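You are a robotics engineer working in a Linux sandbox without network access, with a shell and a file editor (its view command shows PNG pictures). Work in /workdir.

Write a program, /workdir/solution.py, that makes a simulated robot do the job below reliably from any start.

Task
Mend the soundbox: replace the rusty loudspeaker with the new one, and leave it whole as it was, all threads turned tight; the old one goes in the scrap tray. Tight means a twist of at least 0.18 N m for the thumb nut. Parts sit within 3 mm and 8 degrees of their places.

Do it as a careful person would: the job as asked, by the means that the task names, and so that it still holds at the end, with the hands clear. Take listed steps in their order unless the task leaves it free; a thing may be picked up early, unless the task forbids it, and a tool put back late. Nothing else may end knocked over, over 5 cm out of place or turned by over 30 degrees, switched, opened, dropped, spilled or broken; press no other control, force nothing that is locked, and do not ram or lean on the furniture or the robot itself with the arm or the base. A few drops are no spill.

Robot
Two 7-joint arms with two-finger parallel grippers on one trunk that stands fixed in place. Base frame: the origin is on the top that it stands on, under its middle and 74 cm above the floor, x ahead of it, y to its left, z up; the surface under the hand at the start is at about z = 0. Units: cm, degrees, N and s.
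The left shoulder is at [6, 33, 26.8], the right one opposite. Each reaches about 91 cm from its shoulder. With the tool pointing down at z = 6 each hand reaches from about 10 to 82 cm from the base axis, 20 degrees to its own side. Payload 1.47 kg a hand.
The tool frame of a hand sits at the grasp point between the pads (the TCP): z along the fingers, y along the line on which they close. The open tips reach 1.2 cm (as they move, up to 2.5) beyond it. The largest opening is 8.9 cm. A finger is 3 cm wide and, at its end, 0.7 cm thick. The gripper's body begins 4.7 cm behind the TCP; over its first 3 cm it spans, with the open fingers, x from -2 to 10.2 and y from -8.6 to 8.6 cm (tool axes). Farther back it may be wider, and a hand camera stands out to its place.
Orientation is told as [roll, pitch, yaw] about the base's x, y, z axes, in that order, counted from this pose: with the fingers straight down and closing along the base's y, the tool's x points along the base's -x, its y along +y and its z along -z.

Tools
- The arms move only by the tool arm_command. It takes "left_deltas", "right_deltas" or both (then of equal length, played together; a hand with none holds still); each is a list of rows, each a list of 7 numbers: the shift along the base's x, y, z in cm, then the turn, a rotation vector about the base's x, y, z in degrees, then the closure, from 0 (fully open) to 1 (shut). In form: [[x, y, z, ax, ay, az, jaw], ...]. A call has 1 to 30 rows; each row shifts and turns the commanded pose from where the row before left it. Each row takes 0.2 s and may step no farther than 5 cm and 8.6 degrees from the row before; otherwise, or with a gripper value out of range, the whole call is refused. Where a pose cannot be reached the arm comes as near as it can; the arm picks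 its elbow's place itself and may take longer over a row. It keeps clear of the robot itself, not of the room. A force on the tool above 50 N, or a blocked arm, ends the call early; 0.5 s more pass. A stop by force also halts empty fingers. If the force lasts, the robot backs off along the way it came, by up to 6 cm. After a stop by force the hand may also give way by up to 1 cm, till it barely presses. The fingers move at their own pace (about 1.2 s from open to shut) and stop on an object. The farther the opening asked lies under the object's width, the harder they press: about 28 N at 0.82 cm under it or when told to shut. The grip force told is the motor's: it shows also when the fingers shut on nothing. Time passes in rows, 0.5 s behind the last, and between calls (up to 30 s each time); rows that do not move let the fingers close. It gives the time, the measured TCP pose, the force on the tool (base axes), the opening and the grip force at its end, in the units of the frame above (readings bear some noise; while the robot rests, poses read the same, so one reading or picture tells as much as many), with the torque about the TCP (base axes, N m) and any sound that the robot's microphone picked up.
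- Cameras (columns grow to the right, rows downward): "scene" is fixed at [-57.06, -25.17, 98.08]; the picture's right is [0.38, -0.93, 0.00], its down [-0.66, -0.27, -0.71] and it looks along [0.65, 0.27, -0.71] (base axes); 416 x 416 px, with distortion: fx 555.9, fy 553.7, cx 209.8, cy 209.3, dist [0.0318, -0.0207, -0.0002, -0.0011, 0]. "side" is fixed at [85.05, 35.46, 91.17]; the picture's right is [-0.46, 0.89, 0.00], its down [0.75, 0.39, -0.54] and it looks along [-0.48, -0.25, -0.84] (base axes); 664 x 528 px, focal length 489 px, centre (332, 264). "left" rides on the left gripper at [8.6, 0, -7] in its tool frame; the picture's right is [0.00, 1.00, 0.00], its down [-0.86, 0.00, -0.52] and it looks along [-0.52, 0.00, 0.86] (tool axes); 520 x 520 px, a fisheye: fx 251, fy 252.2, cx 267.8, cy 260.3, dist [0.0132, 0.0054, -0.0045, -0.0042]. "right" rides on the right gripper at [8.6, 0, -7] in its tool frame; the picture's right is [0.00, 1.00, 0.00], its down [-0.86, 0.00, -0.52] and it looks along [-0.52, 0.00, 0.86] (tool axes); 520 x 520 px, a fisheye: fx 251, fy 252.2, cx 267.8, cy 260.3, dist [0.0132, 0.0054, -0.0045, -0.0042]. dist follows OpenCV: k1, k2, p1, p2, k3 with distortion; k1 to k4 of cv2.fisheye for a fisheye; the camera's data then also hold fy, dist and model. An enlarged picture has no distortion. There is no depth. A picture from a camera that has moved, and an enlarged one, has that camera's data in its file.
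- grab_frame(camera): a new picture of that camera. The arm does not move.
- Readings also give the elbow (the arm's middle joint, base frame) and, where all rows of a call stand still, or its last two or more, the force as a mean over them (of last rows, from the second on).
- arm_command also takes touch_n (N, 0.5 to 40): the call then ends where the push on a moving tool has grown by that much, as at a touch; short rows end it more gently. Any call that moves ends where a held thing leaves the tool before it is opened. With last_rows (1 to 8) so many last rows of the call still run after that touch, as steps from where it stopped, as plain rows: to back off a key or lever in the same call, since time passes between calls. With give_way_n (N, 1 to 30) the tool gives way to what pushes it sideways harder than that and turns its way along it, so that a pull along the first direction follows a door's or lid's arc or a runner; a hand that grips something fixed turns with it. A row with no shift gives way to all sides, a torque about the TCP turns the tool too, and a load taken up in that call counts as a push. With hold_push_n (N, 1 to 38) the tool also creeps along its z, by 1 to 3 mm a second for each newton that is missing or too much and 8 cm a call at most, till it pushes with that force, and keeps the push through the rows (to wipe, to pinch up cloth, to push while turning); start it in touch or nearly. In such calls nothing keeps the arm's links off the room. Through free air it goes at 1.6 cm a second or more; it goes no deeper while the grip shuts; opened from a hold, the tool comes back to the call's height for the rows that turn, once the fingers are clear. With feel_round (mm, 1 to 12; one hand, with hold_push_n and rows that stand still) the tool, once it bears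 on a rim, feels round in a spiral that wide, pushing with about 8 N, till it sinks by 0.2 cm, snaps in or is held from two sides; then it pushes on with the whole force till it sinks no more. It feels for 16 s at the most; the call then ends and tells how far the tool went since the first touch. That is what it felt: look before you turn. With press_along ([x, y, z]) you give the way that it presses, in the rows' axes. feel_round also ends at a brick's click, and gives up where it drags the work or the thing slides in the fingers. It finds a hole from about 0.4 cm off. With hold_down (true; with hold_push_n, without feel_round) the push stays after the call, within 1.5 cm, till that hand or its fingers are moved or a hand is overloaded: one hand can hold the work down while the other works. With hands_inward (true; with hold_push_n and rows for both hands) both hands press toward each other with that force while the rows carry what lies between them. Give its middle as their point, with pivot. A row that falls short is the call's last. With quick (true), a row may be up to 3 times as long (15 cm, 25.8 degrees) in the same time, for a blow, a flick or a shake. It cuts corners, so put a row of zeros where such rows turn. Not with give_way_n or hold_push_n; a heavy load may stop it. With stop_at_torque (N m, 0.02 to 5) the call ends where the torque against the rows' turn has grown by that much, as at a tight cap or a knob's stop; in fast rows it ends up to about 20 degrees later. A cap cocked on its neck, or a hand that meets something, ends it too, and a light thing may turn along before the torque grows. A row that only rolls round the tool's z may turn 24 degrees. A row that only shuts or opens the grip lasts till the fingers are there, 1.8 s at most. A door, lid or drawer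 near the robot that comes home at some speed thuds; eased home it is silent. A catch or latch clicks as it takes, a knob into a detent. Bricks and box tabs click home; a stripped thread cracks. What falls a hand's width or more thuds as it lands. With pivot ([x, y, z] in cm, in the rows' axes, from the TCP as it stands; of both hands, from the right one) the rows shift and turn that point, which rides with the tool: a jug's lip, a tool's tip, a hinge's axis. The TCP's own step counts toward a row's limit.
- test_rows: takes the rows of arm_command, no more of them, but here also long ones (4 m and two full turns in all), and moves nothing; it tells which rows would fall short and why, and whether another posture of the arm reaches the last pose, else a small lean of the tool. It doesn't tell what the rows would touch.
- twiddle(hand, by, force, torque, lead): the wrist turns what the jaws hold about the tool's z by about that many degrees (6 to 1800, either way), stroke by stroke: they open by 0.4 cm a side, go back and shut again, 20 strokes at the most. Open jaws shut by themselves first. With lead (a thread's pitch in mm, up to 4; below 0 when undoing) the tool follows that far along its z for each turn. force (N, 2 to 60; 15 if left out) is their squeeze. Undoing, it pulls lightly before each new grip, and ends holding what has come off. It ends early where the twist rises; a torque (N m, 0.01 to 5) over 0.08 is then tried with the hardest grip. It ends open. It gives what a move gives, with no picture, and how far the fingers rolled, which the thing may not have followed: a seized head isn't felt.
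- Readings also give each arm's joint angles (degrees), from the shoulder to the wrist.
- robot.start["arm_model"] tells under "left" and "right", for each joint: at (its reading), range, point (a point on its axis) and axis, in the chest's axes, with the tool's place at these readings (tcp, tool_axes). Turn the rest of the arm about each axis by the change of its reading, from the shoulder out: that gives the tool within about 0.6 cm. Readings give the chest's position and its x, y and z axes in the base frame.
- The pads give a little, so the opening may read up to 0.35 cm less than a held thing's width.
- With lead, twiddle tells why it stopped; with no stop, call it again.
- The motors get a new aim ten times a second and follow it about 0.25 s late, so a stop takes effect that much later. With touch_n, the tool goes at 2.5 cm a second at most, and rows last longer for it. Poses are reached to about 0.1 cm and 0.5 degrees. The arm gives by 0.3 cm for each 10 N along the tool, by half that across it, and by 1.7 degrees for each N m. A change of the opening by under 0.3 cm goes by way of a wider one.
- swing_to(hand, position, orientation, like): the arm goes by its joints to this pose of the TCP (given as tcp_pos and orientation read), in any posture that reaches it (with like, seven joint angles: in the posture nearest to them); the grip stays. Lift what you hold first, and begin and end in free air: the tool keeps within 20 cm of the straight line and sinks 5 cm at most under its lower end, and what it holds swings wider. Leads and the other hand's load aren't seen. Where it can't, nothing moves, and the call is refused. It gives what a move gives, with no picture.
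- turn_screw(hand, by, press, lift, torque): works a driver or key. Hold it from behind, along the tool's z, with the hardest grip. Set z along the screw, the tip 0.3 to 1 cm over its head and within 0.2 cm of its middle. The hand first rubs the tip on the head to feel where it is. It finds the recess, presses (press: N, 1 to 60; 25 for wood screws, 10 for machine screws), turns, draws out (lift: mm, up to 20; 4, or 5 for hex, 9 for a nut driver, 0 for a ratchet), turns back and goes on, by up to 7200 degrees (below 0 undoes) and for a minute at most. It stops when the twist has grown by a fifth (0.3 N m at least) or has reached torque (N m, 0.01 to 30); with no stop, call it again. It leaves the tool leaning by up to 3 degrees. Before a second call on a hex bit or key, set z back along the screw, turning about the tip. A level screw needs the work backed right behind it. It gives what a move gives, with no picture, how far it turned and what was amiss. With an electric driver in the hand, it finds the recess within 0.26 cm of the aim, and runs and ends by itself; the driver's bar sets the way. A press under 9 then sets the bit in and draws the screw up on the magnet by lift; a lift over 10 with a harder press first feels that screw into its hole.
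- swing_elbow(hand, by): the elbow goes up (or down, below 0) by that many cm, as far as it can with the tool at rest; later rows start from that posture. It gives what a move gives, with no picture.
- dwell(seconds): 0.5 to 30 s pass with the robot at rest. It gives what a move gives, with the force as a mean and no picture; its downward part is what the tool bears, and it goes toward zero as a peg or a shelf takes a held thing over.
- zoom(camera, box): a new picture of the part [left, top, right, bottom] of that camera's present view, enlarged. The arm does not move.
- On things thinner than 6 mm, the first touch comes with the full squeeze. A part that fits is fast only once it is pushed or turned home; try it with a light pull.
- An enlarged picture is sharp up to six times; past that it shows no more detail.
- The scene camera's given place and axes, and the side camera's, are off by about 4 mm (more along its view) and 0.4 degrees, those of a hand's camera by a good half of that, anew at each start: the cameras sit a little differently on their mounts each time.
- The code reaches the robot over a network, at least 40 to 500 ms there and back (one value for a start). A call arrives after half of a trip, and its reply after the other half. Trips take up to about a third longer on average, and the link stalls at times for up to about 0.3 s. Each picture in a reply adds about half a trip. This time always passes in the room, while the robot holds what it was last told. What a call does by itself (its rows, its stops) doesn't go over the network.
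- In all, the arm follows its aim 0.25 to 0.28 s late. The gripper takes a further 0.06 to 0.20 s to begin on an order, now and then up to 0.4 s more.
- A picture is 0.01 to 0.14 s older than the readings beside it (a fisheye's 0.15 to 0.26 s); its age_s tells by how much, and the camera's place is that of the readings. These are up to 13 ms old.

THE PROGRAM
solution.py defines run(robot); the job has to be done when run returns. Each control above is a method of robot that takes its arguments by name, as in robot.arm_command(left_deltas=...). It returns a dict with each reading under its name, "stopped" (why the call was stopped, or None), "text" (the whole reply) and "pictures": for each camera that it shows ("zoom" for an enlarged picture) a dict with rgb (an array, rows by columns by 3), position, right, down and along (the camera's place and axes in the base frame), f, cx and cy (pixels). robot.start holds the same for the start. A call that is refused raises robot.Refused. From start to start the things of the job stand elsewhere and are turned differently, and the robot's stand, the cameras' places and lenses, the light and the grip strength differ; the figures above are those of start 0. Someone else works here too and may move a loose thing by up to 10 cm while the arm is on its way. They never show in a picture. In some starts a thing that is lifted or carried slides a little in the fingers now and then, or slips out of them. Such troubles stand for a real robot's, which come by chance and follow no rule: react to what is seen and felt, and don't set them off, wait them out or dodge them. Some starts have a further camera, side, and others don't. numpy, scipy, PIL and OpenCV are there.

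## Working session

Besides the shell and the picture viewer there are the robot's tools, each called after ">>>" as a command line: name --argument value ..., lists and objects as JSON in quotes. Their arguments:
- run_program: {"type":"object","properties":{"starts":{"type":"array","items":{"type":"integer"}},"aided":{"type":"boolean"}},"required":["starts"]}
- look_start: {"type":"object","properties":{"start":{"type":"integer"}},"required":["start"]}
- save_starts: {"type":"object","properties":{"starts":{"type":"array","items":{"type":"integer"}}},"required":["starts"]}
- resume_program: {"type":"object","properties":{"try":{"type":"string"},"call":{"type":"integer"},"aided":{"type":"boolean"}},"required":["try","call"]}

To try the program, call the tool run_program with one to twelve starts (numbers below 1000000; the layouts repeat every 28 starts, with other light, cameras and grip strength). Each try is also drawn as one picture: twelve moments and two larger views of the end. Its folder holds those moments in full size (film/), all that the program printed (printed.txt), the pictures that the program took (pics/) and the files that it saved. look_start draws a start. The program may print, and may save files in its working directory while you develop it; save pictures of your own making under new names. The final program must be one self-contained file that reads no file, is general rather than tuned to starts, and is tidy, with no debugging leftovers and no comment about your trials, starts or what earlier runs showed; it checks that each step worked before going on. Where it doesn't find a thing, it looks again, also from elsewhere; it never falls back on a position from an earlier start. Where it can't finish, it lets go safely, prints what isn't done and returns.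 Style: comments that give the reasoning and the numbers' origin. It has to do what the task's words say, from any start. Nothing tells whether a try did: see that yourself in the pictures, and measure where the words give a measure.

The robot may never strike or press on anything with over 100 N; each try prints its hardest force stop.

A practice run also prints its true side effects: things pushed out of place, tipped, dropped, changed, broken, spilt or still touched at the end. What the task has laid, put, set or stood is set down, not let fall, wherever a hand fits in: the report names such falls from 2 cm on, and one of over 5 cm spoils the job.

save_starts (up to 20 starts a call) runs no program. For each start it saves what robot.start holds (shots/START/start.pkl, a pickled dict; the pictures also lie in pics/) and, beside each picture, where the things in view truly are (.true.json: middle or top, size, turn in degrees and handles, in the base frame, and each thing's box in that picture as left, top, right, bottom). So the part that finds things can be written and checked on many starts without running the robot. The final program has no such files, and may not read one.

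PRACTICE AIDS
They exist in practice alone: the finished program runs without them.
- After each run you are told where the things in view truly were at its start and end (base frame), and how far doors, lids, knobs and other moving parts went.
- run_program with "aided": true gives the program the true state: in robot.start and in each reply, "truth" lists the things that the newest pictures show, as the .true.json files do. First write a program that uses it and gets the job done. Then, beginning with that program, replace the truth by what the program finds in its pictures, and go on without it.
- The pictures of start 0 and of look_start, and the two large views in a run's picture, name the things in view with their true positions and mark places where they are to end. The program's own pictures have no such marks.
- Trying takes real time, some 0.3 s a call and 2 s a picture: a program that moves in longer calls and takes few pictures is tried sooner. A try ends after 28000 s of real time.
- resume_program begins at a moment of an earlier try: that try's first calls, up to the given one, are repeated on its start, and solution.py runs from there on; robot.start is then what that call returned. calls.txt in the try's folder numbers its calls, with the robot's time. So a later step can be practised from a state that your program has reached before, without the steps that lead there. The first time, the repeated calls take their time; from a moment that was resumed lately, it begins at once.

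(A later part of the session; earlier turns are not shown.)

>>> run_program --starts '[0,3,5,8,10,12,14,18]' --aided true

```text
start 0: the program ran to its end; ended at 1181 s after 495 calls; force stops 0; side effects: none; picture: runs/039_start0/film.png
truly, at the start (base frame, cm): speaker panel middle [38.3, 12.7, 4.5], turned -103.0 degrees; new loudspeaker middle [60.2, 37.6, 2.3], turned -136.0 degrees; rear cover middle [38.3, 12.7, 5.7], turned -103.0 degrees; thumb nut middle [39.6, 18.4, 8.0], turned -103.0 degrees; thumb nut middle [36.9, 6.9, 8.0], turned -103.0 degrees; pod scrap top [13.4, -10.3, 0.4], turned -161.0 degrees; leaflet middle [60.2, -2.1, 13.3], turned -132.0 degrees; spares board middle [53.3, 40.2, 0.8], turned -147.0 degrees; scrap tray middle [13.4, -10.3, 1.5], turned -161.0 degrees
truly, at the end (base frame, cm): speaker panel middle [38.2, 12.7, 4.5], turned -103.0 degrees; new loudspeaker middle [38.1, 12.7, 4.4], turned -103.0 degrees; clamp strap middle [38.2, 12.7, 6.5], turned -103.0 degrees; rear cover middle [38.2, 12.7, 5.8], turned -103.0 degrees; thumb nut middle [19.9, 12.3, 0.8], turned -169.0 degrees; thumb nut middle [34.0, 36.0, 0.8], turned -106.0 degrees; rusty loudspeaker middle [13.4, -10.3, 2.0], turned -161.0 degrees; pod scrap top [13.4, -10.2, 0.4], turned -161.0 degrees; leaflet middle [60.2, -2.1, 13.3], turned -132.0 degrees; spares board middle [53.3, 40.2, 0.8], turned -147.0 degrees
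Trying to scrap the rusty loudspeaker: injected.
Trying to scrap the rusty loudspeaker: injected.
Trying to scrap the rusty loudspeaker: injected.
Trying to fit the new loudspeaker: injected.
The soundbox is mended.

start 3: the program ran to its end; ended at 901 s after 255 calls; force stops 0; side effects: none; picture: runs/039_start3/film.png
truly, at the start (base frame, cm): speaker panel middle [26.2, 18.1, 4.5], turned -83.0 degrees; new loudspeaker middle [56.2, 24.2, 2.0], turned -22.0 degrees; rear cover middle [26.2, 18.1, 5.7], turned -83.0 degrees; thumb nut middle [25.5, 24.0, 8.0], turned -83.0 degrees; thumb nut middle [26.9, 12.3, 8.0], turned -83.0 degrees; pod scrap top [16.3, -9.4, 0.4], turned -145.0 degrees; leaflet middle [50.7, -9.2, 13.3], turned -131.0 degrees; spares board middle [56.3, 36.2, 0.8], turned -124.0 degrees
truly, at the end (base frame, cm): speaker panel middle [26.1, 18.1, 4.5], turned -83.0 degrees; new loudspeaker middle [56.4, 24.3, 2.0], turned -23.0 degrees; clamp strap middle [26.0, 18.1, 6.5], turned -83.0 degrees; rear cover middle [44.0, 29.7, 3.0], turned -73.0 degrees; thumb nut middle [44.0, 16.1, 0.8], turned -114.0 degrees; thumb nut middle [30.0, 40.0, 0.8], turned -75.0 degrees; rusty loudspeaker middle [26.1, 18.1, 4.4], turned -83.0 degrees; pod scrap top [16.3, -9.4, 0.4], turned -145.0 degrees; spares board middle [56.3, 36.2, 0.8], turned -124.0 degrees; leaflet middle [50.7, -9.2, 13.3], turned -131.0 degrees; scrap tray middle [16.3, -9.4, 1.5], turned -145.0 degrees
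side

start 5: the program ran to its end; ended at 1329 s after 570 calls; force stops 0; side effects: pod rusty was dropped, not set down; picture: runs/039_start5/film.png
truly, at the start (base frame, cm): speaker panel middle [24.7, 20.2, 4.5], turned -153.0 degrees; new loudspeaker middle [50.4, 26.2, 1.6], turned 65.0 degrees; rear cover middle [24.7, 20.2, 5.7], turned -153.0 degrees; thumb nut middle [29.9, 22.8, 8.0], turned -153.0 degrees; thumb nut middle [19.4, 17.5, 8.0], turned -153.0 degrees; pod scrap top [11.9, -9.7, 0.4], turned -134.0 degrees; leaflet middle [52.7, 2.9, 13.3], turned -129.0 degrees; spares board middle [46.1, 37.9, 0.8], turned -130.0 degrees; scrap tray middle [11.9, -9.7, 1.5], turned -134.0 degrees
truly, at the end (base frame, cm): speaker panel middle [24.5, 20.2, 4.5], turned -153.0 degrees; new loudspeaker middle [33.8, 7.5, 1.6], turned -163.0 degrees; clamp strap middle [42.0, 56.1, 0.6], turned -147.0 degrees; rear cover middle [24.0, 50.0, 2.9], turned -137.0 degrees; thumb nut middle [30.2, 42.1, 0.8], turned -155.0 degrees; thumb nut middle [26.0, 3.9, 0.8], turned 19.0 degrees; rusty loudspeaker middle [11.8, -9.9, 2.0], turned 46.0 degrees; pod scrap top [12.0, -9.7, 0.4], turned -134.0 degrees; spares board middle [46.1, 37.9, 0.8], turned -130.0 degrees; leaflet middle [52.7, 2.9, 13.3], turned -129.0 degrees; scrap tray middle [12.0, -9.7, 1.5], turned -134.0 degrees
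Trying to take off the thumb nut: the left arm was stopped: stopped in row 10 (left hand): the held thing left the tool; the commanded pose is now the measured one.
Trying to take off the thumb nut: the thumb nut has slipped out of the fingers.
Trying to take off the rear cover: the left arm was stopped: stopped in row 3 (left hand): the held thing left the tool; the commanded pose is now the measured one.
Trying to take off the rear cover: injected.
Trying to take off the rear cover: injected.
Trying to scrap the rusty loudspeaker: injected.
Trying to scrap the rusty loudspeaker: injected.
Trying to fit the new loudspeaker: injected.
side

start 8: the program ran to its end; ended at 1146 s after 472 calls; force stops 0; side effects: pod rusty was dropped, not set down; picture: runs/039_start8/film.png
truly, at the start (base frame, cm): speaker panel middle [34.7, 17.4, 4.5], turned -137.0 degrees; new loudspeaker middle [47.2, 10.9, 1.6], turned -145.0 degrees; rear cover middle [34.7, 17.4, 5.7], turned -137.0 degrees; thumb nut middle [39.0, 21.4, 8.0], turned -137.0 degrees; thumb nut middle [30.4, 13.4, 8.0], turned -137.0 degrees; pod scrap top [18.3, -9.2, 0.4], turned -155.0 degrees; leaflet middle [54.2, -8.8, 13.3], turned -136.0 degrees; spares board middle [51.5, 33.9, 0.8], turned -136.0 degrees; scrap tray middle [18.3, -9.2, 1.5], turned -155.0 degrees
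truly, at the end (base frame, cm): speaker panel middle [34.5, 17.5, 4.5], turned -137.0 degrees; new loudspeaker middle [47.2, 10.9, 1.6], turned -145.0 degrees; clamp strap middle [62.1, 24.0, 0.6], turned 171.0 degrees; rear cover middle [28.1, 46.1, 2.9], turned -149.0 degrees; thumb nut middle [29.9, 36.0, 0.8], turned -150.0 degrees; thumb nut middle [38.0, 40.1, 0.8], turned -146.0 degrees; rusty loudspeaker middle [26.5, 3.5, 2.1], turned 135.0 degrees; pod scrap top [17.8, -9.8, 0.4], turned -155.0 degrees; scrap tray middle [17.8, -9.8, 1.5], turned -155.0 degrees; leaflet middle [54.2, -8.8, 13.3], turned -136.0 degrees; spares board middle [51.5, 33.9, 0.8], turned -136.0 degrees
Trying to take off the rear cover: injected.
Trying to take off the rear cover: injected.
Trying to take off the rear cover: injected.
Trying to take off the clamp strap: injected.
Trying to take off the clamp strap: injected.
Trying to take off the clamp strap: injected.
side

start 10: the program ran to its end; ended at 1489 s after 710 calls; force stops 0; side effects: pod rusty was dropped, not set down; picture: runs/039_start10/film.png
truly, at the start (base frame, cm): speaker panel middle [38.1, 16.0, 4.5], turned -62.0 degrees; new loudspeaker middle [39.5, 41.0, 2.0], turned -98.0 degrees; rear cover middle [38.1, 16.0, 5.7], turned -62.0 degrees; thumb nut middle [35.3, 21.2, 8.0], turned -62.0 degrees; thumb nut middle [40.9, 10.8, 8.0], turned -62.0 degrees; pod scrap top [48.1, -15.2, 0.4], turned -120.0 degrees; leaflet middle [61.7, 24.8, 13.3], turned -92.0 degrees; scrap tray middle [48.1, -15.2, 1.5], turned -120.0 degrees; spares board middle [33.1, 45.8, 0.8], turned -108.0 degrees
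truly, at the end (base frame, cm): speaker panel middle [37.9, 16.0, 4.5], turned -62.0 degrees; new loudspeaker middle [37.9, 16.0, 4.4], turned -62.0 degrees; clamp strap middle [29.6, 9.1, 0.6], turned -32.0 degrees; rear cover middle [18.1, -14.1, 2.9], turned -76.0 degrees; thumb nut middle [26.0, 2.0, 0.8], turned -163.0 degrees; thumb nut middle [26.1, -6.0, 0.8], turned -130.0 degrees; rusty loudspeaker middle [48.2, -15.3, 2.0], turned -120.0 degrees; pod scrap top [48.1, -15.2, 0.4], turned -120.0 degrees; leaflet middle [61.7, 24.8, 13.3], turned -92.0 degrees; spares board middle [33.1, 45.8, 0.8], turned -108.0 degrees; scrap tray middle [48.1, -15.2, 1.5], turned -120.0 degrees
Trying to take off the thumb nut: the left arm was stopped: stopped in row 13 (left hand): the held thing left the tool; the commanded pose is now the measured one.
Trying to take off the thumb nut: something is in the way under the thumb nut.
Trying to take off the thumb nut: the thumb nut can't be made out in the hand.
Trying to take off the thumb nut: the thumb nut can't be made out in the hand.
Trying to take off the thumb nut: the thumb nut can't be made out in the hand.
Trying to take off the thumb nut: the left arm was stopped: stopped in row 1 (left hand): the held thing left the tool; the commanded pose is now the measured one.
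Trying to take off the rear cover: injected.
Trying to take off the rear cover: injected.
Trying to take off the rear cover: injected.
Trying to take off the clamp strap: injected.
Trying to scrap the rusty loudspeaker: injected.
Trying to scrap the rusty loudspeaker: injected.
Trying to scrap the rusty loudspeaker: injected.
side

start 12: the program ran to its end; ended at 838 s after 252 calls; force stops 0; side effects: none; picture: runs/039_start12/film.png
truly, at the start (base frame, cm): speaker panel middle [19.3, -13.2, 4.5], turned -54.0 degrees; new loudspeaker middle [25.6, 21.3, 2.8], turned -110.0 degrees; rear cover middle [19.3, -13.2, 5.7], turned -54.0 degrees; thumb nut middle [15.8, -8.4, 8.0], turned -54.0 degrees; thumb nut middle [22.8, -17.9, 8.0], turned -54.0 degrees; pod scrap top [25.1, -47.2, 0.4], turned -109.0 degrees; leaflet middle [50.9, -8.2, 13.3], turned -94.0 degrees; scrap tray middle [25.1, -47.2, 1.5], turned -109.0 degrees; spares board middle [22.0, 16.0, 0.8], turned -117.0 degrees
truly, at the end (base frame, cm): speaker panel middle [19.2, -13.4, 4.5], turned -54.0 degrees; new loudspeaker middle [25.6, 21.3, 2.8], turned -110.0 degrees; clamp strap middle [19.1, -13.4, 6.5], turned -54.0 degrees; rear cover middle [22.0, -28.6, 2.9], turned -152.0 degrees; thumb nut middle [30.0, 0.1, 0.8], turned -122.0 degrees; thumb nut middle [40.0, -55.9, 0.8], turned 168.0 degrees; rusty loudspeaker middle [19.2, -13.4, 4.4], turned -54.0 degrees; pod scrap top [25.1, -47.2, 0.4], turned -109.0 degrees; scrap tray middle [25.1, -47.2, 1.5], turned -109.0 degrees; leaflet middle [50.9, -8.2, 13.3], turned -94.0 degrees
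side

start 14: the program ran to its end; ended at 868 s after 256 calls; force stops 0; side effects: none; picture: runs/039_start14/film.png
truly, at the start (base frame, cm): speaker panel middle [21.3, 18.9, 4.5], turned -158.0 degrees; new loudspeaker middle [50.2, 29.5, 2.1], turned -156.0 degrees; rear cover middle [21.3, 18.9, 5.7], turned -158.0 degrees; thumb nut middle [26.7, 21.1, 8.0], turned -158.0 degrees; thumb nut middle [15.8, 16.6, 8.0], turned -158.0 degrees; pod scrap top [12.0, -13.2, 0.4], turned -155.0 degrees; leaflet middle [48.7, 3.7, 13.3], turned -136.0 degrees; spares board middle [45.1, 37.7, 0.8], turned -105.0 degrees
truly, at the end (base frame, cm): speaker panel middle [21.1, 19.0, 4.5], turned -158.0 degrees; new loudspeaker middle [50.2, 29.5, 2.1], turned -156.0 degrees; clamp strap middle [21.1, 19.0, 6.5], turned -158.0 degrees; rear cover middle [24.1, 39.1, 3.0], turned -114.0 degrees; thumb nut middle [30.0, 39.7, 0.8], turned -162.0 degrees; thumb nut middle [26.1, 48.0, 0.8], turned -120.0 degrees; rusty loudspeaker middle [21.1, 19.0, 4.4], turned -158.0 degrees; pod scrap top [12.0, -13.2, 0.4], turned -155.0 degrees; spares board middle [45.1, 37.7, 0.8], turned -105.0 degrees; leaflet middle [48.7, 3.7, 13.3], turned -136.0 degrees
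side

start 18: the program ran to its end; ended at 825 s after 251 calls; force stops 0; side effects: none; picture: runs/039_start18/film.png
truly, at the start (base frame, cm): speaker panel middle [16.0, -10.3, 4.5], turned -89.0 degrees; new loudspeaker middle [21.4, 15.6, 2.6], turned -91.0 degrees; rear cover middle [16.0, -10.3, 5.7], turned -89.0 degrees; thumb nut middle [15.9, -4.4, 8.0], turned -89.0 degrees; thumb nut middle [16.1, -16.2, 8.0], turned -89.0 degrees; pod scrap top [37.3, -35.2, 0.4], turned -109.0 degrees; leaflet middle [47.8, 6.0, 13.3], turned -96.0 degrees; scrap tray middle [37.3, -35.2, 1.5], turned -109.0 degrees
truly, at the end (base frame, cm): speaker panel middle [15.9, -10.5, 4.5], turned -89.0 degrees; new loudspeaker middle [21.4, 15.6, 2.6], turned -91.0 degrees; clamp strap middle [15.9, -10.5, 6.5], turned -89.0 degrees; rear cover middle [37.0, -36.2, 3.3], turned -129.0 degrees; thumb nut middle [22.1, -52.3, 0.8], turned 107.0 degrees; thumb nut middle [30.1, -55.9, 0.8], turned 142.0 degrees; rusty loudspeaker middle [15.9, -10.5, 4.4], turned -89.0 degrees; pod scrap top [37.4, -35.3, 0.4], turned -109.0 degrees; scrap tray middle [37.4, -35.3, 1.5], turned -109.0 degrees; leaflet middle [47.8, 6.0, 13.3], turned -96.0 degrees
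side
```

```bash
cd /workdir; for d in runs/039_*; do grep DROP $d/log.txt | sed "s/^DROP/${d#runs/039_start}/" | cut -c1-120; done; echo; awk '/left the tool/&&!f{f=1} f' runs/039_start10/log.txt | head -60 | grep -v WALL | cut -c1-150 | sed 's/stopped in row/SR/; s/the force on the tool changed.*//'
```

```text
0 rusty loudspeaker v 14 panel [-28.05 19.01] [([14.4, -10.0, 2.0], -164.0, 0)]
0 rusty loudspeaker v 10 panel [-27.97 19.02] [([17.5, -8.9, 3.4], -161.0, 13)]
0 rusty loudspeaker v 6 panel [-24.81 13.89] [([16.2, -8.1, 3.3], -151.0, 11)]
0 new loudspeaker v 14 panel [4.84 -2.85] [([49.6, 23.8, 1.6], -76.0, 0)]
10 rear cover v 15 panel [-16.89 31.56] [([16.9, -11.4, 2.9], -76.0, 0)]
10 rear cover v 14 panel [-16.82 31.66] [([17.4, -13.5, 2.9], -76.0, 0)]
10 rear cover v 4 panel [-16.82 31.73] [([18.5, -14.1, 2.9], -76.0, 0)]
10 clamp strap v 14 panel [-17.49 13.83] [([35.2, 0.7, 0.6], -77.0, 0)]
10 rusty loudspeaker v 11 panel [-32.20 5.91] [([48.5, -13.4, 2.0], -121.0, 0)]
10 rusty loudspeaker v 11 panel [-29.12 0.73] [([49.5, -12.3, 3.3], -118.0, 12)]
10 rusty loudspeaker v 8 panel [-29.18 0.85] [([49.9, -11.9, 3.3], -118.0, 12)]
10 clamp strap v 14 panel [0.00 -0.04] [([29.6, 9.1, 0.6], -32.0, 180)]
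12 rear cover v 10 panel [-25.53 7.34] [([22.0, -28.6, 2.9], -152.0, 147)]
14 rear cover v 14 panel [18.96 18.75] [([24.1, 39.1, 3.0], -114.0, 90)]
18 rear cover v 11 panel [-23.97 -23.58] [([37.0, -36.2, 3.3], -129.0, 147)]
3 rear cover v 5 panel [4.86 -4.37] [([44.0, 29.7, 3.0], -73.0, 90)]
5 rear cover v 15 panel [11.77 24.08] [([25.1, 38.1, 3.7], -138.0, 6)]
5 rear cover v 12 panel [12.87 26.92] [([24.2, 49.3, 2.9], -137.0, 0)]
5 rusty loudspeaker v 14 panel [-24.56 -21.26] [([14.9, -6.7, 3.4], 43.0, 12)]
5 rusty loudspeaker v 6 panel [-18.98 -19.33] [([14.3, -7.6, 3.3], 9.0, 11)]
5 new loudspeaker v 7 panel [10.41 -2.54] [([40.9, 24.8, 1.6], 138.0, 0)]
5 new loudspeaker v 9 panel [0.10 -0.06] [([33.8, 7.5, 1.6], -163.0, 180)]
8 rear cover v 15 panel [10.31 17.63] [([32.5, 30.6, 2.9], -150.0, 0)]
8 rear cover v 13 panel [14.82 25.29] [([27.6, 47.3, 2.9], -148.0, 0)]
8 rear cover v 7 panel [14.60 25.37] [([27.6, 46.7, 2.9], -150.0, 0)]
8 clamp strap v 14 panel [24.45 -13.96] [([56.4, 22.4, 0.6], -175.0, 0)]
8 clamp strap v 15 panel [24.62 -13.98] [([58.5, 23.2, 0.6], 175.0, 0)]
8 clamp strap v 9 panel [24.66 -14.06] [([62.0, 24.7, 0.6], -178.0, 0)]
8 rusty loudspeaker v 5 panel [-13.41 -6.13] [([26.5, 3.5, 2.1], 135.0, 104)]

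401 l arm 24 {'touch_n': 4} [21.95 10.37 9.50] [-0.1, -0.1, 124.8] F [-0.1, -0.1, -0.1] gap 0.0 e -4 j 18 -9 SR 13 (left hand): the held t
SETBACK the left arm was stopped: SR 13 (left hand): the held thing left the tool; the commanded pose is now the measured one
402 l arm 1  [21.95 10.37 9.49] [-0.1, -0.1, 124.8] F [0.1, -1.0, -0.6] gap 1.6 e -4 j 18 -9  
403 l arm 2  [21.95 10.43 14.01] [-0.1, 0.0, 124.8] F [0.1, 0.7, 0.1] gap 1.6 e -5 j 16 -10  
404 l arm 3  [22.01 10.40 19.59] [-0.1, 0.0, 124.8] F [0.1, -0.8, -0.4] gap 1.6 e -5 j 15 -10  
406 l arm 2  [22.01 10.41 19.55] [-0.1, -0.2, 124.8] F [-0.6, 0.7, -1.0] gap 1.6 e -5 j 15 -10  
407 l arm 1  [22.01 10.41 19.54] [-0.1, -0.2, 124.8] F [0.2, 0.8, -0.4] gap 8.85 e -5 j 15 -10  
   fit 15  thumb nut [22.21 10.15 -0.17] yaw -8.5 tilt 1.9 edges 0.89 col 0.97
412 l arm 6  [22.16 10.13 12.67] [0.1, 0.0, 111.4] F [0.9, 0.4, 0.0] gap 8.85 e -4 j 14 -21  
414 l arm 1  [22.16 10.14 12.66] [0.1, 0.0, 111.4] F [-0.3, -1.1, 0.5] gap 4.36 e -4 j 14 -21  
   fit 16  thumb nut [22.24 10.13 -0.04] yaw 141.5 tilt 1.9 edges 0.93 col 0.97
418 l arm 16 {'touch_n': 5} [22.23 10.03 5.39] [0.1, 0.0, 111.4] F [0.2, 0.5, 0.1] gap 4.36 e -2 j 16 -20  
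   fit 17  thumb nut [22.22 10.11 0.03] yaw 141.7 tilt 0.8 edges 0.95 col 0.97
422 l arm 12 {'touch_n': 5} [22.19 10.13 2.72] [0.1, 0.0, 111.8] F [-0.1, 0.6, 0.7] gap 4.36 e -1 j 17 -19  
423 l arm 2  [22.19 10.12 2.73] [-0.2, 0.1, 111.5] F [0.4, -0.2, 0.0] gap 4.36 e -1 j 18 -18  
424 l arm 1  [22.20 10.11 2.73] [-0.2, 0.1, 111.5] F [1.4, 0.8, -0.1] gap 2.61 e -1 j 18 -18  
430 l arm 5 {'touch_n': 10} [22.24 10.26 14.29] [-0.2, 0.1, 111.5] F [0.0, 0.2, -0.6] gap 2.61 e -4 j 14 -21  
   fit 18 held thumb nut [22.20 10.25 11.59] yaw 140.8 tilt 1.2 edges 0.84 col 0.00
   held [0.04 0.05 -2.73 0.10 -0.14 29.45]
433 l arm 7  [28.04 -2.00 14.23] [-0.1, -0.2, 121.9] F [0.1, 0.0, -0.2] gap 2.61 e -1 j 21 -2  
   fit 19 held thumb nut [28.02 -2.05 11.59] yaw 151.2 tilt 0.9 edges 0.89 col 0.00
   held [0.04 0.06 -2.73 0.07 0.19 29.36]
439 l arm 24 {'touch_n': 4} [28.06 -2.11 3.39] [-0.1, -0.1, 121.9] F [0.1, 0.8, -0.8] gap 2.61 e 2 j 20 6  
442 l arm 11 {'touch_n': 2.5} [28.05 -2.04 2.73] [-0.1, -0.1, 121.9] F [0.5, -0.3, 0.8] gap 2.61 e 2 j 19 7 SR 10 (left hand): the force o
444 l arm 1  [28.05 -2.04 2.72] [-0.1, -0.1, 121.9] F [0.1, 0.5, -0.5] gap 4.28 e 2 j 19 7  
445 l arm 5  [27.99 -1.96 12.71] [-0.1, 0.0, 122.0] F [0.1, 0.3, 0.2] gap 4.28 e -1 j 22 -1  
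   fit 20  thumb nut [27.98 -2.00 -0.03] yaw 151.9 tilt 0.5 edges 0.87 col 0.97
448 l arm 3  [28.00 -2.08 12.81] [-0.1, -0.1, 121.9] F [0.6, -0.1, -0.7] gap 4.28 e -1 j 22 -1  
449 l arm 1  [28.00 -2.06 12.80] [0.1, 0.3, 121.9] F [0.6, 0.0, -0.4] gap 4.95 e 0 j 22 -1  
   fit 21  thumb nut [27.98 -2.04 -0.02] yaw 152.0 tilt 0.5 edges 0.86 col 0.97
454 l arm 17 {'touch_n': 5} [28.03 -2.05 5.22] [-0.1, -0.2, 121.9] F [-0.6, -0.1, -0.8] gap 4.44 e 2 j 21 4  
   fit 22  thumb nut [28.01 -2.05 0.04] yaw 152.2 tilt 0.1 edges 0.93 col 0.97
457 l arm 11 {'touch_n': 5} [28.05 -2.06 2.75] [-0.1, -0.2, 121.9] F [-0.4, -0.6, 0.0] gap 4.44 e 2 j 20 7  
458 l arm 2  [27.97 -2.07 2.78] [0.1, 0.3, 121.9] F [-0.1, -0.1, -0.1] gap 4.44 e 2 j 20 7  
459 l arm 1  [27.96 -2.06 2.77] [0.1, 0.3, 121.9] F [0.4, -0.7, -0.2] gap 2.62 e 2 j 20 7  
465 l arm 5 {'touch_n': 10} [27.99 -1.91 14.30] [0.1, 0.3, 121.9] F [-0.2, -0.1, -1.1] gap 2.62 e -1 j 22 -2  
   fit 23 held thumb nut [27.98 -1.98 11.62] yaw 151.5 tilt 1.1 edges 0.90 col 0.00
   held [0.07 0.05 -2.78 -0.24 -0.22 29.63]
468 l arm 7  [22.02 9.83 14.23] [0.4, -0.2, 124.9] F [0.2, 0.7, 0.2] gap 2.62 e -5 j 17 -10  
   fit 24 held thumb nut [22.00 9.76 11.55] yaw 154.4 tilt 0.7 edges 0.87 col 0.00
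   held [0.06 0.04 -2.78 -0.38 0.29 29.56]
474 l arm 24 {'touch_n': 4} [22.11 10.06 4.32] [0.2, 0.2, 124.9] F [-0.1, 0.7, -1.1] gap 2.35 e -2 j 21 -8 SR 23 (left hand): the force on
SETBACK something is in the way under the thumb nut
476 l arm 4  [22.13 10.02 14.40] [0.2, 0.3, 124.9] F [-0.5, -0.1, -0.4] gap 2.35 e -5 j 17 -10  
478 l arm 5  [26.05 1.93 14.20] [0.3, -0.2, 123.0] F [0.0, 0.1, -0.3] gap 2.35 e -2 j 22 -5  
   fit 25 held thumb nut [25.84 1.67 11.39] yaw 170.3 tilt 0.3 edges 0.07 col 0.00
SETBACK the thumb nut can't be made out in the hand
481 l arm 3  [26.14 2.07 14.30] [0.7, -0.4, 122.9] F [-0.1, 0.5, 0.0] gap 2.35 e -2 j 22 -6  
   fit 26 held thumb nut [25.91 1.81 11.50] yaw 168.9 tilt 0.4 edges 0.08 col 0.00
SETBACK the thumb nut can't be made out in the hand
484 l arm 3  [26.14 1.96 14.26] [0.3, -0.2, 122.5] F [-0.2, 0.0, -0.3] gap 2.35 e -2 j 22 -6  
   fit 27 held thumb nut [25.92 1.73 11.45] yaw 169.6 tilt 0.2 edges 0.08 col 0.00
SETBACK the thumb nut can't be made out in the hand
486 l arm 3  [26.14 1.96 14.27] [0.3, -0.2, 122.5] F [0.3, 0.7, -0.6] gap 0.0 e -3 j 22 -6 SR 1 (left hand): the held thing left the tool;
SETBACK the left arm was stopped: SR 1 (left hand): the held thing left the tool; the commanded pose is now the measured one
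487 l arm 1  [26.14 1.96 14.27] [0.3, -0.2, 122.5] F [0.4, 0.4, -0.5] gap 1.58 e -3 j 22 -6  
488 l arm 3  [26.12 1.99 19.46] [0.3, -0.1, 122.5] F [-0.1, -0.1, -0.9] gap 1.58 e -4 j 20 -7  
490 l arm 2  [26.11 1.98 19.44] [-0.2, 0.0, 122.5] F [-0.1, -0.1, 0.9] gap 1.58 e -4 j 21 -7  
491 l arm 1  [26.11 1.99 19.43] [-0.2, 0.0, 122.5] F [0.7, 0.1, 0.6] gap 8.87 e -4 j 21 -6  
   fit 28  thumb nut [32.88 -3.24 0.88] yaw 34.3 tilt 91.9 edges 0.68 col 0.87
```

```bash
cd /workdir; ls; wc -l src/*.py
```

```text
alltruth.py
build.py
cal1.py
cal2.py
col1.py
dev.py
ed.py
explib.py
fd2.py
fd3.py
fitdims.py
fits.py
ls_truth.py
mont.py
nutdim.py
nutfit.py
ortho.py
pics
replay.py
run_begin.py
run_drop.py
run_drop2.py
run_nut.py
run_x.py
runs
rv.py
shots
solution.py
src
start0
summ.py
t_hub.py
t_pan.py
t_pan2.py
t_search.py
t_spots.py
t_tray.py
tile.py
twi.py
v
  178 src/a_geo.py
  169 src/b_view.py
  172 src/c_things.py
  220 src/d_arm.py
  308 src/e_job.py
  493 src/f_work.py
   32 src/z_dbg.py
 1572 total
```

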